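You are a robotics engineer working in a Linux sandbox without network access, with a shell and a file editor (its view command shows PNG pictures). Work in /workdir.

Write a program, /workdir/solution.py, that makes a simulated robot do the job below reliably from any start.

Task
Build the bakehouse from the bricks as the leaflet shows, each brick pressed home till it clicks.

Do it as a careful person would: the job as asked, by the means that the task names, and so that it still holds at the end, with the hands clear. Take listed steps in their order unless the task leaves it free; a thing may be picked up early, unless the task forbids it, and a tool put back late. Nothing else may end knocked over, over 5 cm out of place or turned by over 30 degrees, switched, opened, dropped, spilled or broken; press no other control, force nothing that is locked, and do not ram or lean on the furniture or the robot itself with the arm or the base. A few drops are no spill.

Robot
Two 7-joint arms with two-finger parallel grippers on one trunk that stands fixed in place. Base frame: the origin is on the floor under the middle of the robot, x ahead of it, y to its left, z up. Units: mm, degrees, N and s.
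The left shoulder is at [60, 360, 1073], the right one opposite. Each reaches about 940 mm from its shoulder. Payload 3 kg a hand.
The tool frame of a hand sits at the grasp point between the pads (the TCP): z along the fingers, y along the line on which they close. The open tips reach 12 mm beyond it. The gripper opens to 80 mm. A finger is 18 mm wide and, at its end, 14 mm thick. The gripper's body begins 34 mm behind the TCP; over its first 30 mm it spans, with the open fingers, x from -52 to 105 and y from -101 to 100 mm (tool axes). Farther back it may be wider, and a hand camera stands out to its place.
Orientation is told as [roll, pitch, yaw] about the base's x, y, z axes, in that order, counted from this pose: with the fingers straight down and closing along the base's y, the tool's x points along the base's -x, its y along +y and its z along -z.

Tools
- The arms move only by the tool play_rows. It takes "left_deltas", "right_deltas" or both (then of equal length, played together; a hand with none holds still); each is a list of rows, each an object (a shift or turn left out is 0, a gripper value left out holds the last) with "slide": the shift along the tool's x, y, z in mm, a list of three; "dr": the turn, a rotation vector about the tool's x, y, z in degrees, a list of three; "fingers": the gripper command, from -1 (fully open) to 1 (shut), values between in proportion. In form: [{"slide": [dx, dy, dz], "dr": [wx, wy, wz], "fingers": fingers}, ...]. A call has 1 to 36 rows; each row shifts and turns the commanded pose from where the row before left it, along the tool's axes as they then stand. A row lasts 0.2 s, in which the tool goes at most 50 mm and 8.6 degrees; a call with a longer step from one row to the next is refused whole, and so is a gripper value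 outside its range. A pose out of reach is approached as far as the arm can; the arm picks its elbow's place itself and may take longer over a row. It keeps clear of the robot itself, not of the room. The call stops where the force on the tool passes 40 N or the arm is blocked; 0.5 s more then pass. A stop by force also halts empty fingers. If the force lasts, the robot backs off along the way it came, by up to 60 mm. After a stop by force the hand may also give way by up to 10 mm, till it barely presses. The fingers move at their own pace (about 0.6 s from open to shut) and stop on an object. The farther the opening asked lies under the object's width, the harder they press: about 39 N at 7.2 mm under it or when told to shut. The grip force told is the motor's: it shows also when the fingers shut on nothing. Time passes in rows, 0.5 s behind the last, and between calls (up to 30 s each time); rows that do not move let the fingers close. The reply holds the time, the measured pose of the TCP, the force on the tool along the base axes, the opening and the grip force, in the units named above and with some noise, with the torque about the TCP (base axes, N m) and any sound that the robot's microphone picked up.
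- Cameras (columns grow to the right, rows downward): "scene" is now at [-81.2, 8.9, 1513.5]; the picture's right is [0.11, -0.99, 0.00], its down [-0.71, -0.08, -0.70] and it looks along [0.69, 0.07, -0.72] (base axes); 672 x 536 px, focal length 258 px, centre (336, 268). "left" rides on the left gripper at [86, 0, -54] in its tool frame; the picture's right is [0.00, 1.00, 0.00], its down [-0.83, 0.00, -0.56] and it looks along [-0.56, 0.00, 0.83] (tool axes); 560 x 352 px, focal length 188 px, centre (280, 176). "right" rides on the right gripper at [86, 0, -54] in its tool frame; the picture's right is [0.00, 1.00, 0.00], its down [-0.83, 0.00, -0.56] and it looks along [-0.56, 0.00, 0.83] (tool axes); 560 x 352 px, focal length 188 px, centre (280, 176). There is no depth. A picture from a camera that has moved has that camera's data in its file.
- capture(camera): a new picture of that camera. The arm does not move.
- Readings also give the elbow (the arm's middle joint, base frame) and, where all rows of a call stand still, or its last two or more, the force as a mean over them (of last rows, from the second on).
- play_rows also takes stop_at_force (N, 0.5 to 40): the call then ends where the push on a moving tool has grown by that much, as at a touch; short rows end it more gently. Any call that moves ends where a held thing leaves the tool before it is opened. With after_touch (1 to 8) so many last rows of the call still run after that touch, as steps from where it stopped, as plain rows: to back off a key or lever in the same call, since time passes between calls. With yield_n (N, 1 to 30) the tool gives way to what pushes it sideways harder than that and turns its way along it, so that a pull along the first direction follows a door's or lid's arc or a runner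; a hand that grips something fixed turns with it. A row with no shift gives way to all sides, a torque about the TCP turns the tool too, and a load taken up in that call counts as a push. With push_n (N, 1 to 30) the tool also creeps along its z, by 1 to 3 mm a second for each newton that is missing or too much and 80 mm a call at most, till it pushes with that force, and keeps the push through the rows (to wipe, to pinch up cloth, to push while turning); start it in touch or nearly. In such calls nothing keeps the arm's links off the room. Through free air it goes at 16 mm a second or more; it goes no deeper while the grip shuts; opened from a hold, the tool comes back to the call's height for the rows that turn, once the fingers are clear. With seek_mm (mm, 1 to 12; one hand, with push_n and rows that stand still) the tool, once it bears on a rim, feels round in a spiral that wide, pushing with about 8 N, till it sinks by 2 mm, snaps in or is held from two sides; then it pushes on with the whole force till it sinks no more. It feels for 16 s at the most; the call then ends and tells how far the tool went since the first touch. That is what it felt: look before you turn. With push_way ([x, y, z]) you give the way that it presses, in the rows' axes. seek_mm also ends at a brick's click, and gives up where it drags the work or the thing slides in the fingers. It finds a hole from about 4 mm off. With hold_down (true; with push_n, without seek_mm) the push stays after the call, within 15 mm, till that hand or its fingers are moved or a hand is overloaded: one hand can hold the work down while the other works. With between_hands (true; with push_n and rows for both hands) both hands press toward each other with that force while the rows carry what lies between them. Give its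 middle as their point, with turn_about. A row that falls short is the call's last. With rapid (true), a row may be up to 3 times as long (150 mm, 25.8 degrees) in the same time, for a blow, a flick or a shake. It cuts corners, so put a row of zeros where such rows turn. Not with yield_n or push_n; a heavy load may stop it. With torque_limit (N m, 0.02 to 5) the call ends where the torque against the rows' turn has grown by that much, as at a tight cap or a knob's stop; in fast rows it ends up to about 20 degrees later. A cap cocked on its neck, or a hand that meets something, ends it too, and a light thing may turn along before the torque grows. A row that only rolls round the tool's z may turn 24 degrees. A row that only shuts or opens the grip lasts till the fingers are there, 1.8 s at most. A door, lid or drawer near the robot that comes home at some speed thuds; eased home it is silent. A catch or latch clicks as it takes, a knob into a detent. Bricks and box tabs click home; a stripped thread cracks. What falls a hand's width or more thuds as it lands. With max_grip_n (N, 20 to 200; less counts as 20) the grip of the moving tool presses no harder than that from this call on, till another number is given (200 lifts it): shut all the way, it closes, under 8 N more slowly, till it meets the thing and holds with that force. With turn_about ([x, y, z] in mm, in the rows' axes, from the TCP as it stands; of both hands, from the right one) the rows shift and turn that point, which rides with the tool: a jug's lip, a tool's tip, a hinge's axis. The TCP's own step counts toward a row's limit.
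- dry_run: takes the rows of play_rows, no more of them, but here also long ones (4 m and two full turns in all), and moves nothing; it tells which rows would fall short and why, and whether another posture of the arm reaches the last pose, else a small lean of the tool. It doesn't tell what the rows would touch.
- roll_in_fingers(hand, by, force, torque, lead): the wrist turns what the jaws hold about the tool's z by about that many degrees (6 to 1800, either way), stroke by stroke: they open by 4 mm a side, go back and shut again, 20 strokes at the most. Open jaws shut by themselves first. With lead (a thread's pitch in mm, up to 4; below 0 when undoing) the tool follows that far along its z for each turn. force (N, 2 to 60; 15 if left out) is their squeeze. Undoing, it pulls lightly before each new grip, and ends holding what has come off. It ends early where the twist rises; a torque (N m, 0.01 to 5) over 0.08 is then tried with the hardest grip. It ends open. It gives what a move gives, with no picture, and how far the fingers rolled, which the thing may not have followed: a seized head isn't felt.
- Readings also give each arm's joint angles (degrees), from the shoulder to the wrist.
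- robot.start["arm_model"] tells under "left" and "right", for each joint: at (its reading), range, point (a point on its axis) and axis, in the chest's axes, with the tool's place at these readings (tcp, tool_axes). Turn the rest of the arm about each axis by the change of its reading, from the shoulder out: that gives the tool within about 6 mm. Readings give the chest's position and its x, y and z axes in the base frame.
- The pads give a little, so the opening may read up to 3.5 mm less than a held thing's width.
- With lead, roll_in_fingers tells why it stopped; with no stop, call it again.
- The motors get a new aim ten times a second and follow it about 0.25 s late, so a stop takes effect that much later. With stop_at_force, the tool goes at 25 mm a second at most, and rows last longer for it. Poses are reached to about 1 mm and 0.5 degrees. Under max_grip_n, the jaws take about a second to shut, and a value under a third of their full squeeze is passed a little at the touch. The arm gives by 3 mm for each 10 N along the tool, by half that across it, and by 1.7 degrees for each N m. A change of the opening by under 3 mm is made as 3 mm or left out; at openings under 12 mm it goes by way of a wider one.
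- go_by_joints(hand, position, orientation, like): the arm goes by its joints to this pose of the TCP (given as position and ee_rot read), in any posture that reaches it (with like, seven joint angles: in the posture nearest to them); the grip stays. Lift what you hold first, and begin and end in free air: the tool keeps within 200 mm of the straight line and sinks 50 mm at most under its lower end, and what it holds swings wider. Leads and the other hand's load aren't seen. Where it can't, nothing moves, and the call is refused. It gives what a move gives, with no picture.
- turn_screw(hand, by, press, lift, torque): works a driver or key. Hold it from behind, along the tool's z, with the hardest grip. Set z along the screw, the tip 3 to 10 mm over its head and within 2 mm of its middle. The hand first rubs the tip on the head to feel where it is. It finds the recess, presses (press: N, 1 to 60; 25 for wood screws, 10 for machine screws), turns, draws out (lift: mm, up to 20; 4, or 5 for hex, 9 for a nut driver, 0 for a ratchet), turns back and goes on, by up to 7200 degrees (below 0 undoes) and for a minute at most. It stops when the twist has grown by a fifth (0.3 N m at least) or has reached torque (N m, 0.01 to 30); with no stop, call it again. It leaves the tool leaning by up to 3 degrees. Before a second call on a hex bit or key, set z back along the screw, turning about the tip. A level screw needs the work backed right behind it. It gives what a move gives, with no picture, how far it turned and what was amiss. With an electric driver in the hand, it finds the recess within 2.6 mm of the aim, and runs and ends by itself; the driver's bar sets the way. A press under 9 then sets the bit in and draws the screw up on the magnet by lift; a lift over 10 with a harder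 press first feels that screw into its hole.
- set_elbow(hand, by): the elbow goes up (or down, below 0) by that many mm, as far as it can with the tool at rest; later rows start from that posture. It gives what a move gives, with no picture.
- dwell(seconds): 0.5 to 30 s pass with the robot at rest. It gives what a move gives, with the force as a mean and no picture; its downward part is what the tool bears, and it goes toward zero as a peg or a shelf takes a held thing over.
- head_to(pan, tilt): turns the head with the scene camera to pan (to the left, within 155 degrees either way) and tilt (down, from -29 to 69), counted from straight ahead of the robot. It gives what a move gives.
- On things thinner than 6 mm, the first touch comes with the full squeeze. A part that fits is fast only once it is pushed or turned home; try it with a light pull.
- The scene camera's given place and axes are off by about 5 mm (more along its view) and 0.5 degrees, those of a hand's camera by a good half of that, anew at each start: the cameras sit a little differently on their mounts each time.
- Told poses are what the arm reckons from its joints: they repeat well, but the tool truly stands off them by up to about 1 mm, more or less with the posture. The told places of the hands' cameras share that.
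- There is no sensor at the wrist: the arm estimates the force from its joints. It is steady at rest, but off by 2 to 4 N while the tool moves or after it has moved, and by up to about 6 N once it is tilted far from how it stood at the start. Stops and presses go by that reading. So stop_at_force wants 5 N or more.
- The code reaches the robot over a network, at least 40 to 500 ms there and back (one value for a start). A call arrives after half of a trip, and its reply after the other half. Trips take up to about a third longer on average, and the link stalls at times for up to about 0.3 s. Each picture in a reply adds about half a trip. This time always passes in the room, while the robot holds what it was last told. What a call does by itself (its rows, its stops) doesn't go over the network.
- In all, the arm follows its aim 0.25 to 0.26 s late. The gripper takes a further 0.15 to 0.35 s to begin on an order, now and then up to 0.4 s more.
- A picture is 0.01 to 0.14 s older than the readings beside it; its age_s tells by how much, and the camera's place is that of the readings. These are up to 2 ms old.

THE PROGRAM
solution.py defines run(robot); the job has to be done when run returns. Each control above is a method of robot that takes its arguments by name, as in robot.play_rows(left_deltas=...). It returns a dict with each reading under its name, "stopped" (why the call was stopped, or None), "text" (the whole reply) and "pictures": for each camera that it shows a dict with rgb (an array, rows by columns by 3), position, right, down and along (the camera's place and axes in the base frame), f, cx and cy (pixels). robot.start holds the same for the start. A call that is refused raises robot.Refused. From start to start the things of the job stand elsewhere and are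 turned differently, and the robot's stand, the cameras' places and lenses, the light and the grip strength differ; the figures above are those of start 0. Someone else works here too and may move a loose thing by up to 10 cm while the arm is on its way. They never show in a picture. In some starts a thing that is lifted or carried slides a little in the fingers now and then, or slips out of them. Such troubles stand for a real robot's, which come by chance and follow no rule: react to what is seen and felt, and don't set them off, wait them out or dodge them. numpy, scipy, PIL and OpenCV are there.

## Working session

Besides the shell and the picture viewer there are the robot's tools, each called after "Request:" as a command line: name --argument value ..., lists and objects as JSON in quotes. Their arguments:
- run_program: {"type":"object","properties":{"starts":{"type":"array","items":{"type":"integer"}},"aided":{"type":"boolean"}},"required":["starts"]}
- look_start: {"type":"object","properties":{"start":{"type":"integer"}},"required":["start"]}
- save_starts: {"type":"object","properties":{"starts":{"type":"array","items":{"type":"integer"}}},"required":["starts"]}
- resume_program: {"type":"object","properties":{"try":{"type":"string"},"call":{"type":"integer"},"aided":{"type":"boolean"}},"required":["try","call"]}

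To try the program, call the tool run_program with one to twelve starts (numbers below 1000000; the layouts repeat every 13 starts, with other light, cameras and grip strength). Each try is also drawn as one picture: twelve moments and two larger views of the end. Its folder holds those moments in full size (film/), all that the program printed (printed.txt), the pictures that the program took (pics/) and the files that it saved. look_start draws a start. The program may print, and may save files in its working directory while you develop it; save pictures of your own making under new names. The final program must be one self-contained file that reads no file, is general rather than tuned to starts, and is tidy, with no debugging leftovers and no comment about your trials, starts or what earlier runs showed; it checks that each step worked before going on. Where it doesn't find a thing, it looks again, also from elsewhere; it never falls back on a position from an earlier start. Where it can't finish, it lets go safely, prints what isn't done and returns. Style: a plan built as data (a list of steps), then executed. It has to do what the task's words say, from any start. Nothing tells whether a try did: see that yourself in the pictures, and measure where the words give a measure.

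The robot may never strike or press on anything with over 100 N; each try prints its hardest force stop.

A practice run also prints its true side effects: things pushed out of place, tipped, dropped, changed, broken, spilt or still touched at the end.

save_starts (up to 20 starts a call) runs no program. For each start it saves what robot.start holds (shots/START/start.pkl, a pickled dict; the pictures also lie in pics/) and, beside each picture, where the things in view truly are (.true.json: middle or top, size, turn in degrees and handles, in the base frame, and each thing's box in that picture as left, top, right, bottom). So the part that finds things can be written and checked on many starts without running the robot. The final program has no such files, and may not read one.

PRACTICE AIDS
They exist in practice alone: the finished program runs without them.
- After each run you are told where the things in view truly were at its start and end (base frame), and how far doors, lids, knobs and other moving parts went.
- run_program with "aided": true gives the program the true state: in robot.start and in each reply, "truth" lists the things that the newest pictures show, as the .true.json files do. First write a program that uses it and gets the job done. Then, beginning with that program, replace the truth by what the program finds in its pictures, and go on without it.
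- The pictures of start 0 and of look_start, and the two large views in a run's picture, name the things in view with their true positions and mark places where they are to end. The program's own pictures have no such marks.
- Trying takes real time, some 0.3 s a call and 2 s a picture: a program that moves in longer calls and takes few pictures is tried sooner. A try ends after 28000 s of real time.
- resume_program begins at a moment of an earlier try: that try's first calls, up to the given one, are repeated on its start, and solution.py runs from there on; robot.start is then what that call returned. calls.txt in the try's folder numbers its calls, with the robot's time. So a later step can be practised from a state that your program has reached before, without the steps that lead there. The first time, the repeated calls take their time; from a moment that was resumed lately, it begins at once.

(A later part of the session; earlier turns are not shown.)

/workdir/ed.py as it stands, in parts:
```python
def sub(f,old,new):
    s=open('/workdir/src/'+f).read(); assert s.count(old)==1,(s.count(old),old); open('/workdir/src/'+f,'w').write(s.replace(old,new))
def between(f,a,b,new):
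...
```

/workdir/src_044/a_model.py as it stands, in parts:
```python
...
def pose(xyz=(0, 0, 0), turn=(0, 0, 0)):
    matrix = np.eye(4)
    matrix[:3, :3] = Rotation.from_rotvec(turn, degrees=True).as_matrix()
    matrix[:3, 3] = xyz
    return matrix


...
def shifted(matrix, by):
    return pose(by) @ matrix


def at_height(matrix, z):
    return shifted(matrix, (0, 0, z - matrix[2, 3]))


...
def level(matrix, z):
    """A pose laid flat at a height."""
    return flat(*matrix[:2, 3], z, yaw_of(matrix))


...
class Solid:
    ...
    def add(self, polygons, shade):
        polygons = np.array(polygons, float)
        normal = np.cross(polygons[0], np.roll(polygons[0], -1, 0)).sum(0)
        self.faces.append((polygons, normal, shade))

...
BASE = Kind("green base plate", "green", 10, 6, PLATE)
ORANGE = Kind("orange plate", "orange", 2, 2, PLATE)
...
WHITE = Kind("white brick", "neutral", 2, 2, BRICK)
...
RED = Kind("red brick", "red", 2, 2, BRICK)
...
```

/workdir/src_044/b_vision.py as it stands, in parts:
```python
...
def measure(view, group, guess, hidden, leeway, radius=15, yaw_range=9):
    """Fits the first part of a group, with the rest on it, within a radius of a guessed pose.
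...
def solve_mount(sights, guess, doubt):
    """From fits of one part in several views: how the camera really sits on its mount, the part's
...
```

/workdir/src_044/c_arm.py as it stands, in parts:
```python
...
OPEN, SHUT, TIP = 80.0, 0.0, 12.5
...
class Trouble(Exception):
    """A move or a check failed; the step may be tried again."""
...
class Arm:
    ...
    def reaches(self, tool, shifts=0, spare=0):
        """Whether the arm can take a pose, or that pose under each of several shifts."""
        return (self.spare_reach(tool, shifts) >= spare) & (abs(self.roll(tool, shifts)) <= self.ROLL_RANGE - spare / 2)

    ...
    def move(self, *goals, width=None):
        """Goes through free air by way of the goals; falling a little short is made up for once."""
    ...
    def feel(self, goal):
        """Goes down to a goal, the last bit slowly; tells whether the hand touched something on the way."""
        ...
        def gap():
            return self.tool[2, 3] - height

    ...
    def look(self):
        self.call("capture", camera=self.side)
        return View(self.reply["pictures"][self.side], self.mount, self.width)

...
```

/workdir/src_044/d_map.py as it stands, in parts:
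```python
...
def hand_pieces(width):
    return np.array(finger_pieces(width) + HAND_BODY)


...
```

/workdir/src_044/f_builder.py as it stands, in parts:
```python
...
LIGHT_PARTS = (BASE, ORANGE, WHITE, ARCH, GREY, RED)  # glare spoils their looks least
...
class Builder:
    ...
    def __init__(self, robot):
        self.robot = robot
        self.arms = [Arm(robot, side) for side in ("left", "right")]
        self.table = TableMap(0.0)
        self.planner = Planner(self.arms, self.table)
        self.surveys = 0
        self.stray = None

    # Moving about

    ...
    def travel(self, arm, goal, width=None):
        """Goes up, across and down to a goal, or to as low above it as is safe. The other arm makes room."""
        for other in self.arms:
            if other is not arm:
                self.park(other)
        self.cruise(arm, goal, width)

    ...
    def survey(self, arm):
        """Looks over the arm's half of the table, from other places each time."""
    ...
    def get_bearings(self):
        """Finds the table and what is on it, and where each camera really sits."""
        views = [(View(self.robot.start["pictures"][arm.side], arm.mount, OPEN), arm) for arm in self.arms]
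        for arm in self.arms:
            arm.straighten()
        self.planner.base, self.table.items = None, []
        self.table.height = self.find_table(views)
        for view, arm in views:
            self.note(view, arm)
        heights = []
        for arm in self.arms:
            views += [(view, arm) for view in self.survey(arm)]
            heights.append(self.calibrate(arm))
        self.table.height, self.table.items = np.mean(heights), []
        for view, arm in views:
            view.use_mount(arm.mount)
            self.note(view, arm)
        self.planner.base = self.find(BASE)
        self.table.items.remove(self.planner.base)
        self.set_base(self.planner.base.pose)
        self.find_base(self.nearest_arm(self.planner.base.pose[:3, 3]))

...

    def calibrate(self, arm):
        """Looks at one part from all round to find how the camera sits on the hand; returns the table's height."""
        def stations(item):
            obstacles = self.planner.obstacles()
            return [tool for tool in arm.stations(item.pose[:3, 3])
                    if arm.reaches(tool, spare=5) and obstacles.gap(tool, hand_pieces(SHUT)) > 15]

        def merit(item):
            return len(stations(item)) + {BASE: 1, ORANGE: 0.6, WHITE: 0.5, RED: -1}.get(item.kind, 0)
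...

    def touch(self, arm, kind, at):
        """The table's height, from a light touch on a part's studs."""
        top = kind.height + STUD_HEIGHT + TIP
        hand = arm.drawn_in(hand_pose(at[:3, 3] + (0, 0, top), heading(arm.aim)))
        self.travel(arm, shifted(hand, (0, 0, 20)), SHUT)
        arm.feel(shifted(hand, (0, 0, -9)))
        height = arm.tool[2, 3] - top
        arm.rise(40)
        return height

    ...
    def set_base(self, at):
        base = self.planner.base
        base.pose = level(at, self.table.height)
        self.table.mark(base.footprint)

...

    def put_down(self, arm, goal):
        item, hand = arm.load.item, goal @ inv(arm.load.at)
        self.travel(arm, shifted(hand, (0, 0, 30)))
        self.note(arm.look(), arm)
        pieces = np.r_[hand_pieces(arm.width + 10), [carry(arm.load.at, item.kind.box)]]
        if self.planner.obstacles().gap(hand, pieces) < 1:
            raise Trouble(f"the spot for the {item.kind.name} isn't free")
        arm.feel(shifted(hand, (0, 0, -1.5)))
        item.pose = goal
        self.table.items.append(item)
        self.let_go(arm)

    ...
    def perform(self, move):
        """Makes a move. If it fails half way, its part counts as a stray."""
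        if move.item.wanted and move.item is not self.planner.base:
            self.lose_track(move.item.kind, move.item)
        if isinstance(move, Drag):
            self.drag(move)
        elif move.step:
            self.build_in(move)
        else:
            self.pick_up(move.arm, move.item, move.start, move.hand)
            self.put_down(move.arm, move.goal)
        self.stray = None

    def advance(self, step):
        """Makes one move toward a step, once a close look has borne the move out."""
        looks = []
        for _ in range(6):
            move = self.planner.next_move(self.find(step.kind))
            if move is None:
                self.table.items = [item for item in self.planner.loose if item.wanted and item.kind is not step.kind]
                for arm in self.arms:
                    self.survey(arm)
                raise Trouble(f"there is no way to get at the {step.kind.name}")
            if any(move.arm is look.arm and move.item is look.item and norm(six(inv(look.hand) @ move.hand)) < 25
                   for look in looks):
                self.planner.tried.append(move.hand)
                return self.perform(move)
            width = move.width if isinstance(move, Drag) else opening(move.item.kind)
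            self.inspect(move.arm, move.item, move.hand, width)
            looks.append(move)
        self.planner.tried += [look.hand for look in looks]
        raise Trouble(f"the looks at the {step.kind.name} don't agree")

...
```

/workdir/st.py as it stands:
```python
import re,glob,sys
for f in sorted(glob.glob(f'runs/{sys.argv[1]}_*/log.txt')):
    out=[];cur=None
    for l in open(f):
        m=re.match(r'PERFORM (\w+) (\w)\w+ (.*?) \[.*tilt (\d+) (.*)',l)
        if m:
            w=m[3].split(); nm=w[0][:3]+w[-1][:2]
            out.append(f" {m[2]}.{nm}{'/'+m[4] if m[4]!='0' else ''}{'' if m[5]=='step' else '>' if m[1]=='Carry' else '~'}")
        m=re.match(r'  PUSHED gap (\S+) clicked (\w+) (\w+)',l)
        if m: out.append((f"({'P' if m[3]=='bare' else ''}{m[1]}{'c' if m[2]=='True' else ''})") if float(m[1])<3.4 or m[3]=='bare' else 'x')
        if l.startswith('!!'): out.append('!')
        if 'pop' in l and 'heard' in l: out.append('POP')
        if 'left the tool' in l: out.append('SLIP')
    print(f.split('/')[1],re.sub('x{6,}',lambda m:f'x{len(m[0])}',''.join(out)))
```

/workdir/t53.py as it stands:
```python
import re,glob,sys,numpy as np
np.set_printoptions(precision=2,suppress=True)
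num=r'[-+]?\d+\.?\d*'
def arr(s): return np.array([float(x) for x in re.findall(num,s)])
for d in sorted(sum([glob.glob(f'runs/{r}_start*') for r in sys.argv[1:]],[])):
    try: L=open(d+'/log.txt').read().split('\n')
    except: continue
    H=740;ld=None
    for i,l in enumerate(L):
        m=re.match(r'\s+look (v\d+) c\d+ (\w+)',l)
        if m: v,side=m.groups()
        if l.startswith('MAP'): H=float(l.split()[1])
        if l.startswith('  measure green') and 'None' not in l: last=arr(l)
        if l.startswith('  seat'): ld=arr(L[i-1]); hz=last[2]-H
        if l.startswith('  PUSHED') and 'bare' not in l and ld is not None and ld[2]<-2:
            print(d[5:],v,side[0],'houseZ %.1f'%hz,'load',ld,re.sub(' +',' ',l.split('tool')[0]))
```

```bash
cd /workdir; cat ed.py; cat > /tmp/e1.py <<'P'
import sys; sys.path.insert(0,'/workdir')
from ed import *
f='f_builder.py'
sub(f,'''        self.surveys = 0
        self.stray = None
''','''        self.surveys = 0
        self.stray = None
        self.roughly_calibrated = set()
''')
sub(f,'''        heights = []
        for arm in self.arms:
            views += [(view, arm) for view in self.survey(arm)]
            heights.append(self.calibrate(arm))
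        self.table.height, self.table.items = np.mean(heights), []
''','''        heights = [self.calibrate(arm, views) for arm in self.arms]
        self.table.height, self.table.items = np.mean(heights), []
''')
s=open('/workdir/src/'+f).read()
a=s.index('    def calibrate(self, arm):'); b=s.index('    def touch(self, arm, kind, at):')
new='''    def free_stations(self, arm, item):
        obstacles = self.planner.obstacles()
        return [tool for tool in arm.stations(item.pose[:3, 3])
                if arm.reaches(tool, spare=5) and obstacles.gap(tool, hand_pieces(SHUT)) > 15]

    def sight_all_round(self, arm, item):
        """Views of an item from all round, each with the item's fit in it, and roughly where it stands."""
        sights, guess = [], item.pose
        for tool in self.free_stations(arm, item):
            self.travel(arm, tool, SHUT)
            view = arm.look()
            fit = measure(view, [(item.kind, np.eye(4))], guess, view.blind, (10, 10, 10, 0.5, 0.5, 10), 25, 15)
            if fit and fit.misfit < 0.7:
                sights.append((view, fit))
                guess = level(fit.pose, guess[2, 3])
        return sights, guess

    def calibrate(self, arm, views):
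        """Surveys the arm's half of the table, adding to some views, and looks at one part from all round
        to find how the camera sits on the hand. Returns the table's height."""
        def merit(item):
            return len(self.free_stations(arm, item)) + {BASE: 1, ORANGE: 0.6, WHITE: 0.5, RED: -1}.get(item.kind, 0)

        tried = []
        for _ in range(5):
            views += [(view, arm) for view in self.survey(arm)]
            item = max((item for item in self.table.items if item.kind in LIGHT_PARTS and item not in tried),
                       key=merit, default=None)
            if item is None:
                continue
            tried.append(item)
            sights, guess = self.sight_all_round(arm, item)
            if len(sights) >= 5:
                _, at, discord = solve_mount(sights, guess, 30)
                if discord < 1.5 and abs((height := self.touch(arm, item.kind, at)) - at[2, 3]) < 5:
                    arm.mount = solve_mount(sights, at_height(at, height), 0.1)[0]
                    if item.kind is not BASE:
                        self.roughly_calibrated.add(arm)
                    return height
        raise Trouble(f"the {arm.side} camera couldn't be calibrated")

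    def recalibrate(self, arm):
        """Glare makes a small part seem nearer than it is, so a camera that was calibrated on one
        is calibrated anew on the bare base plate once that is in reach."""
        self.roughly_calibrated.remove(arm)
        sights, guess = self.sight_all_round(arm, self.planner.base)
        if len(sights) >= 5:
            mount, at, discord = solve_mount(sights, guess, 0.1)
            if discord < 1.1:
                arm.mount = mount
                self.set_base(at)

'''
open('/workdir/src/'+f,'w').write(s[:a]+new+s[b:])
sub(f,'''                raise Trouble(f"there is no way to get at the {step.kind.name}")
''','''                raise Trouble(f"there is no way to get at the {step.kind.name}")
            if self.roughly_calibrated and isinstance(move, Carry) and move.step:
                return self.recalibrate(max(self.roughly_calibrated, key=lambda arm: arm is not move.arm))
''')
sub(f,'''    def put_down(self, arm, goal):
        item, hand''','''    def put_down(self, arm, goal, leeway=np.inf):
        """Lets the held part go on a free spot, unless it comes to rest higher than that by more than a leeway."""
        item, hand''')
sub(f,'''        if self.planner.obstacles().gap(hand, pieces) < 1:
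            raise Trouble(f"the spot for the {item.kind.name} isn't free")
        arm.feel(shifted(hand, (0, 0, -1.5)))
''','''        if (self.planner.obstacles().gap(hand, pieces) < 1
                or arm.feel(shifted(hand, (0, 0, -1.5))) and arm.tool[2, 3] > hand[2, 3] + leeway):
            raise Trouble(f"the spot for the {item.kind.name} isn't free")
''')
sub(f,'''            self.put_down(move.arm, move.goal)
''','''            self.put_down(move.arm, move.goal, leeway=5)
''')
P
python /tmp/e1.py; awk 'length > 120' src/*.py; diff -r src src_044 | head -150; python -m pyflakes src/f_builder.py 2>&1 | head -3
```

```text
def sub(f,old,new):
    s=open('/workdir/src/'+f).read(); assert s.count(old)==1,(s.count(old),old); open('/workdir/src/'+f,'w').write(s.replace(old,new))
def between(f,a,b,new):
    s=open('/workdir/src/'+f).read(); i=s.index(a); j=s.index(b,i) if b else len(s); open('/workdir/src/'+f,'w').write(s[:i]+new+s[j:])
diff -r src/f_builder.py src_044/f_builder.py
27d26
<         self.roughly_calibrated = set()
111c110,113
<         heights = [self.calibrate(arm, views) for arm in self.arms]
---
>         heights = []
>         for arm in self.arms:
>             views += [(view, arm) for view in self.survey(arm)]
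>             heights.append(self.calibrate(arm))
133,136c135,140
<     def free_stations(self, arm, item):
<         obstacles = self.planner.obstacles()
<         return [tool for tool in arm.stations(item.pose[:3, 3])
<                 if arm.reaches(tool, spare=5) and obstacles.gap(tool, hand_pieces(SHUT)) > 15]
---
>     def calibrate(self, arm):
>         """Looks at one part from all round to find how the camera sits on the hand; returns the table's height."""
>         def stations(item):
>             obstacles = self.planner.obstacles()
>             return [tool for tool in arm.stations(item.pose[:3, 3])
>                     if arm.reaches(tool, spare=5) and obstacles.gap(tool, hand_pieces(SHUT)) > 15]
138,152d141
<     def sight_all_round(self, arm, item):
<         """Views of an item from all round, each with the item's fit in it, and roughly where it stands."""
<         sights, guess = [], item.pose
<         for tool in self.free_stations(arm, item):
<             self.travel(arm, tool, SHUT)
<             view = arm.look()
<             fit = measure(view, [(item.kind, np.eye(4))], guess, view.blind, (10, 10, 10, 0.5, 0.5, 10), 25, 15)
<             if fit and fit.misfit < 0.7:
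<                 sights.append((view, fit))
<                 guess = level(fit.pose, guess[2, 3])
<         return sights, guess
< 
<     def calibrate(self, arm, views):
<         """Surveys the arm's half of the table, adding to some views, and looks at one part from all round
<         to find how the camera sits on the hand. Returns the table's height."""
154c143
<             return len(self.free_stations(arm, item)) + {BASE: 1, ORANGE: 0.6, WHITE: 0.5, RED: -1}.get(item.kind, 0)
---
>             return len(stations(item)) + {BASE: 1, ORANGE: 0.6, WHITE: 0.5, RED: -1}.get(item.kind, 0)
158d146
<             views += [(view, arm) for view in self.survey(arm)]
162c150
<                 continue
---
>                 break
164c152,159
<             sights, guess = self.sight_all_round(arm, item)
---
>             sights, guess = [], item.pose
>             for tool in stations(item):
>                 self.travel(arm, tool, SHUT)
>                 view = arm.look()
>                 fit = measure(view, [(item.kind, np.eye(4))], guess, view.blind, (10, 10, 10, 0.5, 0.5, 10), 25, 15)
>                 if fit and fit.misfit < 0.7:
>                     sights.append((view, fit))
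>                     guess = level(fit.pose, guess[2, 3])
169,170d163
<                     if item.kind is not BASE:
<                         self.roughly_calibrated.add(arm)
171a165
>             self.survey(arm)
174,184d167
<     def recalibrate(self, arm):
<         """Glare makes a small part seem nearer than it is, so a camera that was calibrated on one
<         is calibrated anew on the bare base plate once that is in reach."""
<         self.roughly_calibrated.remove(arm)
<         sights, guess = self.sight_all_round(arm, self.planner.base)
<         if len(sights) >= 5:
<             mount, at, discord = solve_mount(sights, guess, 0.1)
<             if discord < 1.1:
<                 arm.mount = mount
<                 self.set_base(at)
< 
318,319c301
<     def put_down(self, arm, goal, leeway=np.inf):
<         """Lets the held part go on a free spot, unless it comes to rest higher than that by more than a leeway."""
---
>     def put_down(self, arm, goal):
324,325c306
<         if (self.planner.obstacles().gap(hand, pieces) < 1
<                 or arm.feel(shifted(hand, (0, 0, -1.5))) and arm.tool[2, 3] > hand[2, 3] + leeway):
---
>         if self.planner.obstacles().gap(hand, pieces) < 1:
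326a308
>         arm.feel(shifted(hand, (0, 0, -1.5)))
464c446
<             self.put_down(move.arm, move.goal, leeway=5)
---
>             self.put_down(move.arm, move.goal)
477,478d458
<             if self.roughly_calibrated and isinstance(move, Carry) and move.step:
<                 return self.recalibrate(max(self.roughly_calibrated, key=lambda arm: arm is not move.arm))
python3.13: No module named pyflakes
```

```bash
cd /workdir; cat > /tmp/e2.py <<'P'
import sys; sys.path.insert(0,'/workdir')
from ed import *
f='f_builder.py'
sub(f,'self.roughly_calibrated = set()','self.roughly_calibrated = []')
sub(f,'self.roughly_calibrated.add(arm)','self.roughly_calibrated.append(arm)')
sub(f,'''        self.roughly_calibrated.remove(arm)
''','')
sub(f,'self.recalibrate(max(self.roughly_calibrated, key=lambda arm: arm is not move.arm))','self.recalibrate(self.roughly_calibrated.pop())')
P
python /tmp/e2.py; ./build.sh probes/dbg.py
```

```text
(no output)
```

Request:
run_program --starts '[239,240,233,220,225]'

```text
start 239: the program ran to its end; ended at 1226 s after 576 calls; force stops 0; side effects: none; picture: runs/045_start239/film.png
truly, at the start (base frame, mm): green base plate middle [780.0, 56.0, 745.0], turned 99.0 degrees; orange two-by-two building plate middle [632.0, 403.0, 745.0], turned -156.0 degrees; grey two-by-two brick middle [759.0, -250.0, 752.0], turned 58.0 degrees; grey two-by-two brick middle [759.0, -74.0, 752.0], turned 80.0 degrees; white two-by-six arch brick middle [614.0, 223.0, 752.0], turned 129.0 degrees; white two-by-two brick middle [690.0, -165.0, 752.0], turned 6.0 degrees; white two-by-two brick middle [768.0, 498.0, 752.0], turned 110.0 degrees; brown two-by-eight building plate middle [752.0, 285.0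, 745.0], turned -165.0 degrees; red two-by-two brick middle [885.0, -116.0, 752.0], turned 146.0 degrees; red two-by-three sloped brick middle [628.0, -181.0, 752.0], turned -156.0 degrees; red two-by-three sloped brick middle [668.0, -4.0, 752.0], turned -42.0 degrees; black two-by-two brick middle [646.0, -292.0, 752.0], turned 172.0 degrees; brown two-by-two brick middle [706.0, 205.0, 752.0], turned -157.0 degrees; yellow two-by-two sloped brick middle [601.0, -99.0, 752.0], turned 65.0 degrees; white round brick middle [626.0, 82.0, 752.0], turned -172.0 degrees
truly, at the end (base frame, mm): green base plate middle [721.0, -9.0, 745.0], turned 99.0 degrees; orange two-by-two building plate middle [734.0, 9.0, 752.0], turned -171.0 degrees; grey two-by-two brick middle [739.0, -22.0, 758.0], turned -171.0 degrees; grey two-by-two brick middle [729.0, 41.0, 758.0], turned -170.0 degrees; white two-by-six arch brick middle [734.0, 9.0, 777.0], turned 99.0 degrees; white two-by-two brick middle [729.0, 41.0, 796.0], turned 99.0 degrees; white two-by-two brick middle [739.0, -22.0, 796.0], turned 99.0 degrees; brown two-by-eight building plate middle [734.0, 9.0, 809.0], turned 99.0 degrees; red two-by-two brick middle [734.0, 9.0, 822.0], turned 99.0 degrees; red two-by-three sloped brick middle [741.0, -30.0, 822.0], turned -81.0 degrees; red two-by-three sloped brick middle [728.0, 49.0, 822.0], turned 99.0 degrees; black two-by-two brick middle [734.0, 9.0, 841.0], turned -171.0 degrees; brown two-by-two brick middle [700.0, -78.0, 758.0], turned 99.0 degrees; yellow two-by-two sloped brick middle [700.0, -78.0, 777.0], turned -81.0 degrees; white round brick middle [743.0, 3.0, 861.0], turned 102.0 degrees

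start 240: the program ran to its end; ended at 959 s after 467 calls; force stops 0; side effects: none; picture: runs/045_start240/film.png
truly, at the start (base frame, mm): green base plate middle [842.0, -20.0, 745.0], turned -46.0 degrees; orange two-by-two building plate middle [587.0, 161.0, 745.0], turned -74.0 degrees; grey two-by-two brick middle [688.0, -9.0, 752.0], turned -145.0 degrees; grey two-by-two brick middle [606.0, 87.0, 752.0], turned -68.0 degrees; white two-by-six arch brick middle [715.0, 186.0, 752.0], turned 96.0 degrees; white two-by-two brick middle [685.0, -218.0, 752.0], turned -176.0 degrees; white two-by-two brick middle [656.0, 143.0, 752.0], turned 162.0 degrees; brown two-by-eight building plate middle [824.0, 214.0, 745.0], turned -143.0 degrees; red two-by-two brick middle [819.0, -372.0, 752.0], turned 155.0 degrees; red two-by-three sloped brick middle [618.0, -109.0, 752.0], turned 18.0 degrees; red two-by-three sloped brick middle [610.0, -39.0, 752.0], turned -97.0 degrees; black two-by-two brick middle [710.0, -135.0, 752.0], turned -29.0 degrees; brown two-by-two brick middle [717.0, 393.0, 752.0], turned -102.0 degrees; yellow two-by-two sloped brick middle [676.0, -387.0, 752.0], turned -152.0 degrees; white round brick middle [766.0, 117.0, 752.0], turned -82.0 degrees
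truly, at the end (base frame, mm): green base plate middle [729.0, -4.0, 745.0], turned -49.0 degrees; orange two-by-two building plate middle [730.0, 19.0, 752.0], turned -49.0 degrees; grey two-by-two brick middle [751.0, -5.0, 758.0], turned -139.0 degrees; grey two-by-two brick middle [709.0, 43.0, 758.0], turned 41.0 degrees; white two-by-six arch brick middle [730.0, 19.0, 777.0], turned 131.0 degrees; white two-by-two brick middle [751.0, -5.0, 797.0], turned -139.0 degrees; white two-by-two brick middle [709.0, 43.0, 797.0], turned 131.0 degrees; brown two-by-eight building plate middle [730.0, 19.0, 809.0], turned -49.0 degrees; red two-by-two brick middle [730.0, 19.0, 822.0], turned -139.0 degrees; red two-by-three sloped brick middle [757.0, -11.0, 822.0], turned -49.0 degrees; red two-by-three sloped brick middle [704.0, 49.0, 822.0], turned 131.0 degrees; black two-by-two brick middle [730.0, 19.0, 841.0], turned -49.0 degrees; brown two-by-two brick middle [747.0, -73.0, 758.0], turned 41.0 degrees; yellow two-by-two sloped brick middle [747.0, -73.0, 777.0], turned -49.0 degrees; white round brick middle [742.0, 18.0, 861.0], turned -67.0 degrees

start 233: the program ran to its end; ended at 1202 s after 586 calls; force stops 0; side effects: none; picture: runs/045_start233/film.png
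truly, at the start (base frame, mm): green base plate middle [871.0, 118.0, 745.0], turned 123.0 degrees; orange two-by-two building plate middle [807.0, 526.0, 745.0], turned 18.0 degrees; grey two-by-two brick middle [656.0, -116.0, 752.0], turned -38.0 degrees; grey two-by-two brick middle [740.0, -309.0, 752.0], turned 176.0 degrees; white two-by-six arch brick middle [848.0, -53.0, 752.0], turned 24.0 degrees; white two-by-two brick middle [738.0, -219.0, 752.0], turned 101.0 degrees; white two-by-two brick middle [694.0, 290.0, 752.0], turned -2.0 degrees; brown two-by-eight building plate middle [633.0, 165.0, 745.0], turned 91.0 degrees; red two-by-two brick middle [747.0, -118.0, 752.0], turned 87.0 degrees; red two-by-three sloped brick middle [696.0, -44.0, 752.0], turned 135.0 degrees; red two-by-three sloped brick middle [680.0, -269.0, 752.0], turned 97.0 degrees; black two-by-two brick middle [750.0, 117.0, 752.0], turned 150.0 degrees; brown two-by-two brick middle [690.0, 186.0, 752.0], turned -119.0 degrees; yellow two-by-two sloped brick middle [592.0, -258.0, 752.0], turned 165.0 degrees; white round brick middle [837.0, 275.0, 752.0], turned 12.0 degrees
truly, at the end (base frame, mm): green base plate middle [718.0, 17.0, 745.0], turned 119.0 degrees; orange two-by-two building plate middle [725.0, 39.0, 752.0], turned -61.0 degrees; grey two-by-two brick middle [709.0, 67.0, 758.0], turned -61.0 degrees; grey two-by-two brick middle [740.0, 11.0, 758.0], turned -61.0 degrees; white two-by-six arch brick middle [725.0, 39.0, 777.0], turned -61.0 degrees; white two-by-two brick middle [709.0, 67.0, 797.0], turned -150.0 degrees; white two-by-two brick middle [740.0, 11.0, 797.0], turned 29.0 degrees; brown two-by-eight building plate middle [725.0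, 39.0, 809.0], turned 119.0 degrees; red two-by-two brick middle [725.0, 39.0, 822.0], turned 119.0 degrees; red two-by-three sloped brick middle [705.0, 74.0, 822.0], turned 119.0 degrees; red two-by-three sloped brick middle [744.0, 4.0, 822.0], turned -61.0 degrees; black two-by-two brick middle [725.0, 39.0, 841.0], turned -151.0 degrees; brown two-by-two brick middle [722.0, -54.0, 758.0], turned -151.0 degrees; yellow two-by-two sloped brick middle [722.0, -54.0, 777.0], turned -61.0 degrees; white round brick middle [736.0, 36.0, 861.0], turned -59.0 degrees
Trying again, since the red slope has left the fingers.

start 220: the program ran to its end; ended at 1453 s after 583 calls; force stops 0; side effects: none; picture: runs/045_start220/film.png
truly, at the start (base frame, mm): green base plate middle [871.0, 118.0, 745.0], turned 123.0 degrees; orange two-by-two building plate middle [807.0, 526.0, 745.0], turned 18.0 degrees; grey two-by-two brick middle [656.0, -116.0, 752.0], turned -38.0 degrees; grey two-by-two brick middle [740.0, -309.0, 752.0], turned 176.0 degrees; white two-by-six arch brick middle [848.0, -53.0, 752.0], turned 24.0 degrees; white two-by-two brick middle [738.0, -219.0, 752.0], turned 101.0 degrees; white two-by-two brick middle [694.0, 290.0, 752.0], turned -2.0 degrees; brown two-by-eight building plate middle [633.0, 165.0, 745.0], turned 91.0 degrees; red two-by-two brick middle [747.0, -118.0, 752.0], turned 87.0 degrees; red two-by-three sloped brick middle [696.0, -44.0, 752.0], turned 135.0 degrees; red two-by-three sloped brick middle [680.0, -269.0, 752.0], turned 97.0 degrees; black two-by-two brick middle [750.0, 117.0, 752.0], turned 150.0 degrees; brown two-by-two brick middle [690.0, 186.0, 752.0], turned -119.0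 degrees; yellow two-by-two sloped brick middle [592.0, -258.0, 752.0], turned 165.0 degrees; white round brick middle [837.0, 275.0, 752.0], turned 12.0 degrees
truly, at the end (base frame, mm): green base plate middle [720.0, 12.0, 745.0], turned 120.0 degrees; orange two-by-two building plate middle [725.0, 34.0, 752.0], turned 30.0 degrees; grey two-by-two brick middle [709.0, 61.0, 758.0], turned -60.0 degrees; grey two-by-two brick middle [742.0, 6.0, 758.0], turned -60.0 degrees; white two-by-six arch brick middle [725.0, 34.0, 777.0], turned 120.0 degrees; white two-by-two brick middle [709.0, 61.0, 797.0], turned -150.0 degrees; white two-by-two brick middle [741.0, 6.0, 797.0], turned 30.0 degrees; brown two-by-eight building plate middle [725.0, 34.0, 809.0], turned 120.0 degrees; red two-by-two brick middle [725.0, 34.0, 822.0], turned 120.0 degrees; red two-by-three sloped brick middle [705.0, 68.0, 822.0], turned 120.0 degrees; red two-by-three sloped brick middle [745.0, -1.0, 822.0], turned -60.0 degrees; black two-by-two brick middle [725.0, 34.0, 841.0], turned -150.0 degrees; brown two-by-two brick middle [724.0, -60.0, 758.0], turned -150.0 degrees; yellow two-by-two sloped brick middle [724.0, -60.0, 777.0], turned -60.0 degrees; white round brick middle [736.0, 31.0, 861.0], turned -59.0 degrees

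start 225: the program ran to its end; ended at 1302 s after 650 calls; force stops 0; side effects: none; picture: runs/045_start225/film.png
truly, at the start (base frame, mm): green base plate middle [829.0, 22.0, 745.0], turned 178.0 degrees; orange two-by-two building plate middle [694.0, 166.0, 745.0], turned 158.0 degrees; grey two-by-two brick middle [837.0, -356.0, 752.0], turned -84.0 degrees; grey two-by-two brick middle [751.0, -163.0, 752.0], turned 7.0 degrees; white two-by-six arch brick middle [711.0, 377.0, 752.0], turned -107.0 degrees; white two-by-two brick middle [678.0, 29.0, 752.0], turned -42.0 degrees; white two-by-two brick middle [757.0, 145.0, 752.0], turned 32.0 degrees; brown two-by-eight building plate middle [883.0, 362.0, 745.0], turned -31.0 degrees; red two-by-two brick middle [597.0, -86.0, 752.0], turned 153.0 degrees; red two-by-three sloped brick middle [782.0, -102.0, 752.0], turned 133.0 degrees; red two-by-three sloped brick middle [672.0, -220.0, 752.0], turned 155.0 degrees; black two-by-two brick middle [748.0, -407.0, 752.0], turned -19.0 degrees; brown two-by-two brick middle [668.0, -59.0, 752.0], turned 14.0 degrees; yellow two-by-two sloped brick middle [686.0, -346.0, 752.0], turned 46.0 degrees; white round brick middle [611.0, 166.0, 752.0], turned -23.0 degrees
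truly, at the end (base frame, mm): green base plate middle [674.0, -199.0, 745.0], turned 178.0 degrees; orange two-by-two building plate middle [658.0, -183.0, 752.0], turned 179.0 degrees; grey two-by-two brick middle [690.0, -184.0, 758.0], turned -91.0 degrees; grey two-by-two brick middle [627.0, -182.0, 758.0], turned -92.0 degrees; white two-by-six arch brick middle [658.0, -183.0, 777.0], turned 178.0 degrees; white two-by-two brick middle [627.0, -182.0, 797.0], turned -1.0 degrees; white two-by-two brick middle [690.0, -184.0, 797.0], turned -2.0 degrees; brown two-by-eight building plate middle [658.0, -183.0, 809.0], turned 178.0 degrees; red two-by-two brick middle [658.0, -183.0, 822.0], turned 179.0 degrees; red two-by-three sloped brick middle [698.0, -184.0, 822.0], turned -2.0 degrees; red two-by-three sloped brick middle [618.0, -182.0, 822.0], turned 178.0 degrees; black two-by-two brick middle [658.0, -183.0, 841.0], turned 89.0 degrees; brown two-by-two brick middle [737.0, -233.0, 758.0], turned -92.0 degrees; yellow two-by-two sloped brick middle [737.0, -233.0, 777.0], turned -2.0 degrees; white round brick middle [667.0, -175.0, 861.0], turned -83.0 degrees
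Trying again, since the orange plate isn't held by its sides.
```

```bash
cd /workdir; python st.py 045; for s in 239 240 233 220 225; do echo == $s; grep -E "mount|TOUCH" runs/045_start$s/log.txt | sed -E 's/ +/ /g' | cut -c1-170; done; python t51.py 045; python t53.py 045; grep -B12 -A6 "isn't held" runs/045_start225/log.txt | sed -E 's/ J \[.*\]//; s/ +/ /g' | cut -c1-230
```

```text
045_start220  l.redsl> l.blabr> l.grepl/25~ l.orapl(1.5)(P-0.35c) l.grebrxx(0.1c) r.grebr(-0.0c) r.whiar/15> r.whiar(0.1c) r.whibr(0.2c) l.whibr(0.4c) l.lonpl/15> l.lonpl(-0.3c) r.redbr(0.4c) l.redsl(-0.5c) r.redsl(0.3c) l.blabr(0.1c) l.brobr/15xx(0.59)(P-0.35c) l.whibr(-0.2c) r.yelsl/15(0.3c)
045_start225  r.redsl> l.brobr> r.grebr> r.redsl> l.grepl/25~ r.orapl! r.orapl(2.1)(P0.2c) r.grebr(0.3c) r.grebrx(0.1c) l.whiar/15(0.39c) r.whibr(0.0c) l.whibr> r.whibrxxx(2.5c)(P0.2) l.lonpl/15> r.lonpl(0.2c) r.redbr(0.3c) r.redsl(0.1c) r.redsl(0.6c) r.blabr(2.5c)(P0.3) r.brobr/15(-0.11c) r.whibr(0.2c) r.yelsl/15(-0.11c)
045_start233  l.blabr> l.redsl> l.grepl/25~ l.orapl(1.6)(P0.2c) r.grebr(0.0c) r.grebr(-0.3c) r.whiar/25> r.whiar(-0.6c) r.whibr(-0.3c) l.whibr(0.0c) l.lonpl(-0.2c) r.redbr(0.1c) l.redsl(0.55c) r.redslSLIP! r.redsl(0.1c) l.blabrxxx(1.7c)(P0.4) l.brobr/15x(1.79c)(P0.4) l.whibr(-0.2c) r.yelsl/15(0.19c)
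045_start239  r.redsl> r.grebr> l.grepl~ r.redbr/35~ l.orapl(2.4)(P0.1c) r.grebr(-2.93c)(P-0.1) r.grebr(-2.16c)(P0.2) l.whiar(0.2c) r.whibr(-2.83c)(P0.2) l.whibr(0.1c) l.lonpl(0.3c) r.redbr/15(-3.21c)(P0.1) l.redsl(-0.0c) r.redsl(1.19)(P4.4)(P0.1)(P0.6c) r.blabr(0.32)(P4.2)(P4.4)(-3.59c)(P0.0) l.brobr/15(0.39c) l.whibr(0.2c) r.yelsl> r.yelsl/15(0.11c)
045_start240  r.grebr> r.grepl/25~ r.orapl(2.4)(P1.15c) r.grebr(0.2c) r.grebr(0.1c) l.whiar(0.4c) l.whibr(0.1c) r.whibr(0.3c) l.lonpl(0.2c) r.redbr(-0.1c) r.redsl(0.6c) l.redsl(0.2c) r.blabr(0.2c) l.brobr> r.brobr/35> r.brobr/15(0.19c) l.whibr(-0.1c) r.yelsl/15(-0.19c)
== 239
 mount [-1.97 2.23 0.57 0.03 -0.14 -0.04] target [779.56 55.06 739.83 0. 0. -80.77] discord 0.6 6
 TOUCH left green base plate 739.7 seen 739.83
 mount [-1.97 2.14 0.68 0.01 -0.14 -0.04] target [779.58 55.07 739.7 0. 0. -80.77] discord 0.6 6
 mount [-3.49 1.83 6.3 0.14 -0.25 -0.13] target [ 689.49 -165.22 740.32 0. 0. 5.63] discord 1.3 7
 TOUCH right white brick 739.3 seen 740.32
 mount [-3.53 1.35 7.33 0.05 -0.24 -0.12] target [ 689.53 -165.23 739.31 0. 0. 5.62] discord 1.3 7
== 240
 mount [-1.04 0.8 3.85 0.21 -0.01 -0.04] target [656.24 142.24 739.49 0. 0. -18.47] discord 1.0 7
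 TOUCH left white brick 740.1 seen 739.49
 mount [-1.03 1.21 3.38 0.28 -0.02 -0.04] target [656.21 142.21 740.09 0. 0. -18.47] discord 1.0 7
 mount [-0.9 0.41 7.44 0.26 -0.23 -0.08] target [ 685.61 -218.82 742.18 0. 0. 3.83] discord 1.44 7
 TOUCH right white brick 740.6 seen 742.18
 mount [-0.89 -0.32 8.83 0.15 -0.22 -0.08] target [ 685.75 -218.99 740.62 0. 0. 3.83] discord 1.48 7
 mount [-1.53 -0.54 7.19 0.1 0.01 0.07] target [726.64 -0.93 740.37 0. 0. -49.81] discord 0.88 5
 mount [-1.01 1.38 1.82 0.21 0.03 -0.05] target [726.68 -0.64 740.33 0. 0. -50.01] discord 0.78 6
== 233
 mount [-1.85 -0.61 6.8 0.32 -0.09 0.02] target [693.5 289.49 739.9 0. 0. -1.81] discord 1.21 7
 TOUCH left white brick 739.1 seen 739.9
 mount [-1.83 -1.1 7.56 0.23 -0.09 0.02] target [693.52 289.53 739.11 0. 0. -1.81] discord 1.21 7
 mount [-2.59 -1.02 -3.29 -0.05 -0.14 0.05] target [ 655.05 -116.34 739.01 0. 0. -38.45] discord 0.89 7
 TOUCH right grey brick 739.1 seen 739.01
 mount [-2.59 -0.96 -3.37 -0.04 -0.14 0.05] target [ 655.05 -116.33 739.1 0. 0. -38.45] discord 0.89 7
 mount [-2.86 -0.99 -4.24 -0.11 -0.07 0.04] target [713.9 19.28 739.1 0. 0. -60.81] discord 0.5 5
 mount [-1.71 -0.48 4.97 0.36 -0.17 -0.03] target [713.44 19.12 739.09 0. 0. -60.6 ] discord 0.7 5
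== 220
 mount [-1.47 -1.71 0.67 0.24 -0.02 0.1 ] target [694.3 290.22 739.01 0. 0. -1.86] discord 0.96 7
 TOUCH left white brick 739.5 seen 739.01
 mount [-1.49 -1.45 0.18 0.29 -0.01 0.11] target [694.29 290.2 739.49 0. 0. -1.87] discord 0.96 7
 mount [ 1.29 -1.36 0.39 0.13 -0.03 0.03] target [ 655.77 -116.01 738.61 0. 0. -38.39] discord 1.16 7
 TOUCH right grey brick 739.6 seen 738.61
 mount [ 1.23 -0.81 -0.54 0.22 -0.02 0.04] target [ 655.71 -115.96 739.58 0. 0. -38.39] discord 1.19 7
 mount [ 1.18 -1.01 -1.88 0.16 0.03 -0. ] target [714.08 17.42 739.56 0. 0. -60.65] discord 0.59 5
 mount [-1.72 -0.98 -2.52 0.36 0.05 0. ] target [713.77 17.69 739.54 0. 0. -60.43] discord 0.8 6
== 225
 mount [ 0.98 -0.36 3.88 -0.01 0.02 0.01] target [693.18 166.13 738.28 0. 0. -22.25] discord 0.69 7
 TOUCH left orange plate 729.1 seen 738.28
 mount [ 0.83 -0.17 3.37 0.07 0.1 0.02] target [660.12 104.95 738.75 0. 0. -21.64] discord 0.55 7
 TOUCH left orange plate 739.5 seen 738.75
 mount [0.84 0.48 2.72 0.2 0.1 0.02] target [660.08 104.93 739.48 0. 0. -21.64] discord 0.58 7
 mount [-2.82 -3.64 1.43 -0.11 0.07 0.15] target [660.61 104.7 738.7 0. 0. -21.44] discord 0.65 6
 TOUCH right orange plate 739.5 seen 738.7
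 mount [-2.84 -3.03 0.73 -0.01 0.08 0.13] target [660.51 104.7 739.49 0. 0. -21.43] discord 0.67 6
 mount [-2.56 -2.73 -1.93 0.15 -0.02 0.03] target [ 667.55 -198.64 739.51 0. 0. -2.02] discord 0.84 5
045_start220 l white  discord 0.96 mount [-1.49 -1.45  0.18  0.29 -0.01  0.11] houseZ 0.01 slid 0 / 24 rubs 4 / 12
045_start220 r grey   discord 1.19 mount [ 1.23 -0.81 -0.54  0.22 -0.02  0.04] houseZ 0.08 slid 0 / 12 rubs 0 / 6
045_start225 l orange discord 0.58 mount [0.84 0.48 2.72 0.2  0.1  0.02] houseZ -0.63 slid 0 / 2 rubs 0 / 1
045_start225 r orange discord 0.67 mount [-2.84 -3.03  0.73 -0.01  0.08  0.13] houseZ 0.13 slid 1 / 36 rubs 3 / 17
045_start233 l white  discord 1.21 mount [-1.83 -1.1   7.56  0.23 -0.09  0.02] houseZ 0.29 slid 5 / 22 rubs 2 / 11
045_start233 r grey   discord 0.89 mount [-2.59 -0.96 -3.37 -0.04 -0.14  0.05] houseZ 0.08 slid 0 / 14 rubs 2 / 7
045_start239 l green  discord 0.6 mount [-1.97  2.14  0.68  0.01 -0.14 -0.04] houseZ 0.31 slid 0 / 14 rubs 1 / 7
045_start239 r white  discord 1.3 mount [-3.53  1.35  7.33  0.05 -0.24 -0.12] houseZ -1.46 slid 14 / 16 rubs 0 / 8
045_start240 l white  discord 1.0 mount [-1.03  1.21  3.38  0.28 -0.02 -0.04] houseZ -0.03 slid 0 / 10 rubs 1 / 5
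045_start240 r white  discord 1.48 mount [-0.89 -0.32  8.83  0.15 -0.22 -0.08] houseZ 0.33 slid 0 / 18 rubs 2 / 9
045_start233 v082 l houseZ 0.3 load [-0.01  0.24 -2.37  0.08 -1.08 -0.    0.44]  PUSHED gap 0.55 clicked True red slope 
045_start239 v045 r houseZ -1.9 load [ 1.2   0.07 -2.75  0.11  1.13 -0.54  0.46]  PUSHED gap -2.93 clicked True grey brick 
045_start239 v050 r houseZ -2.1 load [-0.06  0.07 -2.36 -0.06  0.43 -0.24  0.57]  PUSHED gap -2.16 clicked True grey brick 
045_start239 v059 r houseZ -2.0 load [ 1.03  0.14 -2.34  0.05  0.81  0.04  0.56]  PUSHED gap -2.83 clicked True white brick 
045_start239 v072 r houseZ -2.7 load [ 0.63  0.05 -3.11 -0.01 -0.12 -0.27  0.59]  PUSHED gap -3.21 clicked True red brick 
045_start239 v081 r houseZ 0.7 load [-0.98 -0.11 -3.04 -0.02  0.51  0.03  0.63]  PUSHED gap 1.19 clicked False red slope 
045_start239 v089 r houseZ 0.9 load [ 1.88  0.14 -3.61 -0.02  0.84 -0.43  0.58]  PUSHED gap 0.32 clicked False black brick 
045_start239 v095 r houseZ 1.2 load [ 0.9   0.14 -3.44 -0.44  2.72 -0.47  0.56]  PUSHED gap -3.59 clicked True black brick 
 look v055 c178 right at [ 650.9 -184.2 792.4] 88 t 383.9 cpu 51
 measure green base plate [ 667.77 -198.64 739.61 0.04 -0.02 -2.02] 0.35
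 measure green base plate [ 667.77 -198.63 739.6 0.04 -0.03 -2.03] 0.35
 load [ 1.64 0.01 0. -0. -0. -0.23] 0.51
 seat: part off [-0.72 1.63 31.5 0.2 0.1 -0.49]
 play c180 r 8 {'stop_at_force': 7} at [ 652.1 -183.3 769.3] off [-0.25 0.42 -0.9 0.3 0.1 -0.01] F [-0.8, 1.1, 1.0] w 30.8 
 look v056 c181 right at [ 652.1 -183.3 769.3] 88 t 388.2 cpu 53
 measure green base plate [ 667.62 -198.41 739.81 0.02 -0.07 -2.04] 0.34
 measure green base plate [ 667.62 -198.41 739.81 0.03 -0.07 -2.04] 0.34
 load [-0.18 -0. 0. -0. -0. -0.08] 0.48
 seat: part off [-1.87 0.25 8.4 -0.3 0.1 0.16]
 settled [-0.53 -0.08 0.6 0.1 0.2 0.06]
!! Trying again, since the orange plate isn't held by its sides.
 look v057 c188 right at [660.2 104.9 785.9] 9 t 400.0 cpu 54
 play c189 r 10 {'stop_at_force': 7} at [659.9 105.3 758.6] off [ 0.47 0.31 -5.57 -0.2 -0.1 0.11] F [-0.6, 1.6, 1.3] w 27.5 stopped in row 8 (right hand): the force on the tool changed by as muc 
 play c190 r 1 {'max_grip_n': 20} at [659.9 105.2 758.6] off [ 0.01 -0.1 -0. 0. -0. 0.1 ] F [-0.5, 1.4, 1.2] w 27.9 
 play c191 r 1 {'max_grip_n': 20} at [660.1 105.1 758.8] off [-0.17 -0.23 -0.2 0.3 -0. 0.1 ] F [-0.4, 1.8, 0.8] w 37.7 
 play c193 r 1 {'max_grip_n': 20} at [660.1 105.1 803.1] off [-0.17 -0.23 0.5 0.3 -0. 0.1 ] F [-2.6, 1.7, -1.2] w 37.7 
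 play c194 r 1 {'max_grip_n': 200} at [660.1 105.1 803.1] off [-0.17 -0.23 0.5 0.3 -0. 0.1 ] F [-2.6, 1.6, -1.2] w 45.7 
```

```bash
cd /workdir; grep -E "look|measure|mount|STATE|PERFORM" runs/045_start239/log.txt | sed -n '/PERFORM Drag right/,/PERFORM Carry left orange/p' | sed -E 's/ +/ /g' | cut -c1-200; echo; grep -E "look|measure|mount|STATE|PERFORM" runs/045_start225/log.txt | sed -n '/PERFORM Drag left/,/PERFORM Carry right orange/p' | sed -E 's/ +/ /g' | cut -c1-200; echo;  grep -E "look|measure|mount|STATE|PERFORM" runs/045_start233/log.txt | sed -n '/PERFORM Drag left/,/PERFORM Carry left orange/p' | sed -E 's/ +/ /g' | cut -c1-200
```

```text
PERFORM Drag right red brick [ 884.97 -116.66 -34.32] tilt 35 [-38.64 -10.35 0. ]
STATE c104 built 0 next orange plate
 look v030 c106 right at [686.1 -25.2 839.4] -152 t 250.0 cpu 41 J [4, 44, 22, 104, -60, 10, -135]
 measure green base plate [719.95 -5.17 736.12 -0.11 0.19 -80.18] 0.71
 look v031 c108 right at [728.6 -1.3 817.1] -147 t 253.6 cpu 42 J [6, 64, 36, 66, -37, 61, -169]
 measure green base plate [718.84 -6.26 737.53 -0.05 0.26 -80.06] 0.46
 look v032 c110 right at [683.2 4.1 839.3] 163 t 258.2 cpu 43 J [23, 43, 11, 96, -58, 34, -86]
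 measure green base plate [720.15 -5.84 737.08 -0.1 0.63 -80.06] 0.57
 look v033 c112 right at [725.3 -16.2 817.2] 118 t 263.0 cpu 45 J [13, 57, 21, 72, -22, 55, -81]
 measure green base plate [719.32 -4.3 740.75 0.18 0.03 -80.02] 0.71
 look v034 c114 right at [711.4 -11.8 816.9] 28 t 268.5 cpu 46 J [24, 52, 6, 76, -6, 51, 3]
 measure green base plate [720.96 -5.02 737.56 -0.17 -0.04 -80.15] 0.34
 look v035 c116 right at [716.9 2. 816.4] -67 t 274.2 cpu 47 J [37, 55, -11, 72, 11, 54, 90]
 measure green base plate [720.58 -6.44 737.04 0.2 -0.13 -80.09] 0.35
STATE c116 built 0 next orange plate
 look v036 c119 left at [632.8 401.8 809.2] -66 t 285.1 cpu 49 J [1, 29, -5, 121, 6, 30, -74]
PERFORM Carry left orange plate [631.8 401.8 23.27] tilt 0 step

PERFORM Drag left green base plate [828.44 21.46 -2.19] tilt 25 [-160. -220. 0.]
 look v044 c150 left at [ 637.9 -172.5 940.4] 137 t 306.7 cpu 41 J [26, 41, 17, 94, -32, 14, -158]
 measure green base plate [ 667.47 -199.14 737.65 0.51 -0.5 -2.21] 0.74
STATE c150 built 0 next orange plate
 look v045 c153 right at [ 675.9 -194.9 816.2] -160 t 322.6 cpu 42 J [24, 36, -10, 107, 9, 37, -191]
 measure green base plate [ 665.82 -199.43 737.65 -0.28 0.4 -2.05] 0.43
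 look v046 c155 right at [ 632.7 -178.9 838.1] 150 t 326.7 cpu 43 J [70, 40, -47, 128, 10, 8, -126]
 measure green base plate [ 667.54 -198.56 735.4 0.04 0.15 -2.11] 0.62
 look v047 c157 right at [ 669. -208.8 816.6] 105 t 330.8 cpu 44 J [48, 42, -36, 108, 35, 42, -113]
 measure green base plate [ 667.21 -197.06 737.55 0.27 0.21 -2.05] 0.45
 look v048 c159 right at [ 686.1 -164.6 837.8] 60 t 334.4 cpu 45 J [55, 63, -49, 75, 23, 80, -52]
 measure green base plate [ 667.23 -198.41 735.82 0.32 -0.08 -2.19] 0.77
 look v049 c161 right at [ 656.9 -200.7 815.8] 15 t 338.0 cpu 46 J [63, 51, -52, 108, 53, 49, -32]
 measure green base plate [ 669.12 -198.1 737.52 0.19 -0.18 -2.06] 0.32
 look v050 c163 right at [ 664.6 -188.8 816.2] -80 t 342.9 cpu 47 J [69, 60, -61, 105, 64, 58, 60]
 measure green base plate [ 667.67 -200.09 737.47 -0.14 -0.21 -2.04] 0.33
 mount [-2.56 -2.73 -1.93 0.15 -0.02 0.03] target [ 667.55 -198.64 739.51 0. 0. -2.02] discord 0.84 5
STATE c163 built 0 next orange plate
 look v051 c166 left at [ 638.5 -172.3 839.8] 137 t 356.1 cpu 48 J [32, 51, 11, 89, -27, 12, -161]
 measure green base plate [ 667.41 -198.78 738.38 0.07 -0.25 -2.21] 0.6
 look v052 c168 left at [ 628.2 -200.6 840.3] -177 t 359.6 cpu 49 J [58, 55, -15, 76, -22, 32, -109]
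 measure green base plate [ 667.32 -198.8 738. 0.16 -0.35 -2.23] 0.57
STATE c168 built 0 next orange plate
 look v053 c171 right at [658.2 105.7 807.3] 68 t 372.5 cpu 50 J [61, 65, -36, 67, 38, 60, -46]
PERFORM Carry right orange plate [659.44 105.36 -21.57] tilt 0 step

PERFORM Drag left green base plate [869.8 117.57 -56.97] tilt 25 [-160. -100. 0.]
 look v029 c96 left at [676.7 37.4 939.5] 153 t 201.7 cpu 33 J [13, 27, 12, 116, -35, 4, -152]
 measure green base plate [713.06 18.28 737.85 -0.29 0.11 -60.8 ] 0.65
STATE c96 built 0 next orange plate
 look v030 c99 right at [678.2 -0.8 837.5] -150 t 215.9 cpu 34 J [26, 41, 2, 108, -19, 1, -164]
 measure green base plate [713.83 19.66 737.26 0.12 0.31 -60.88] 0.72
 look v031 c101 right at [720.2 24. 815.9] -145 t 219.1 cpu 35 J [21, 59, 14, 66, -14, 56, -178]
 measure green base plate [713.46 19. 738.66 -0. 0.24 -60.86] 0.4
 look v032 c103 right at [674. 28.3 837.8] 165 t 223.1 cpu 36 J [52, 45, -21, 98, -26, 23, -103]
 measure green base plate [714.21 19.15 737.57 0.07 0.08 -60.82] 0.59
 look v033 c105 right at [717.1 10.1 816.7] 120 t 227.3 cpu 37 J [34, 56, -7, 70, 7, 54, -94]
 measure green base plate [713.71 19.53 738.48 -0.17 -0.37 -60.84] 0.46
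 look v034 c107 right at [703.9 13.5 815.3] 30 t 232.1 cpu 38 J [46, 56, -22, 74, 22, 54, -11]
 measure green base plate [714.08 19.54 738.09 -0.27 0.03 -60.84] 0.33
 look v035 c109 right at [707.9 27.4 815.7] -65 t 237.2 cpu 39 J [55, 63, -37, 68, 38, 60, 79]
 measure green base plate [714.17 19.02 738.35 0.02 0.15 -60.86] 0.37
 mount [-2.86 -0.99 -4.24 -0.11 -0.07 0.04] target [713.9 19.28 739.1 0. 0. -60.81] discord 0.5 5
STATE c109 built 0 next orange plate
 look v036 c112 left at [680.2 36.5 839.6] 153 t 250.1 cpu 40 J [20, 39, 4, 111, -28, 1, -157]
 measure green base plate [713.32 18.8 736.36 -0.26 0.71 -60.66] 0.62
 look v037 c114 left at [723.2 13.1 817.6] 148 t 253.4 cpu 41 J [14, 56, 19, 72, -19, 55, -176]
 measure green base plate [712.66 19.66 738.82 -0.3 0.74 -60.54] 0.71
 look v038 c116 left at [678.1 7.1 838.8] -162 t 258.2 cpu 43 J [45, 42, -16, 101, -34, 24, -98]
 measure green base plate [713.33 19.09 735.42 0.08 -0.1 -60.63] 0.67
 look v039 c118 left at [719.7 28.3 817.2] -117 t 262.3 cpu 44 J [27, 52, -1, 77, 1, 51, -91]
 measure green base plate [713.02 18.17 736.78 -0.28 -0.06 -60.57] 0.42
 look v040 c120 left at [706. 23.2 816.1] -27 t 267.5 cpu 45 J [40, 52, -16, 80, 17, 51, -8]
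 measure green base plate [714.63 18.7 736.93 0.24 -0.36 -60.59] 0.37
 look v041 c122 left at [710.8 10.6 816.7] 68 t 273.0 cpu 47 J [52, 58, -33, 75, 34, 57, 80]
 measure green base plate [713.87 20.12 737.26 -0.27 0.18 -60.69] 0.55
 mount [-1.71 -0.48 4.97 0.36 -0.17 -0.03] target [713.44 19.12 739.09 0. 0. -60.6 ] discord 0.7 5
STATE c122 built 0 next orange plate
 look v042 c125 left at [805.5 524.4 808.7] 18 t 280.8 cpu 49 J [4, 62, -27, 65, 28, 59, -6]
PERFORM Carry left orange plate [806.34 526.04 17.96] tilt 0 step
```

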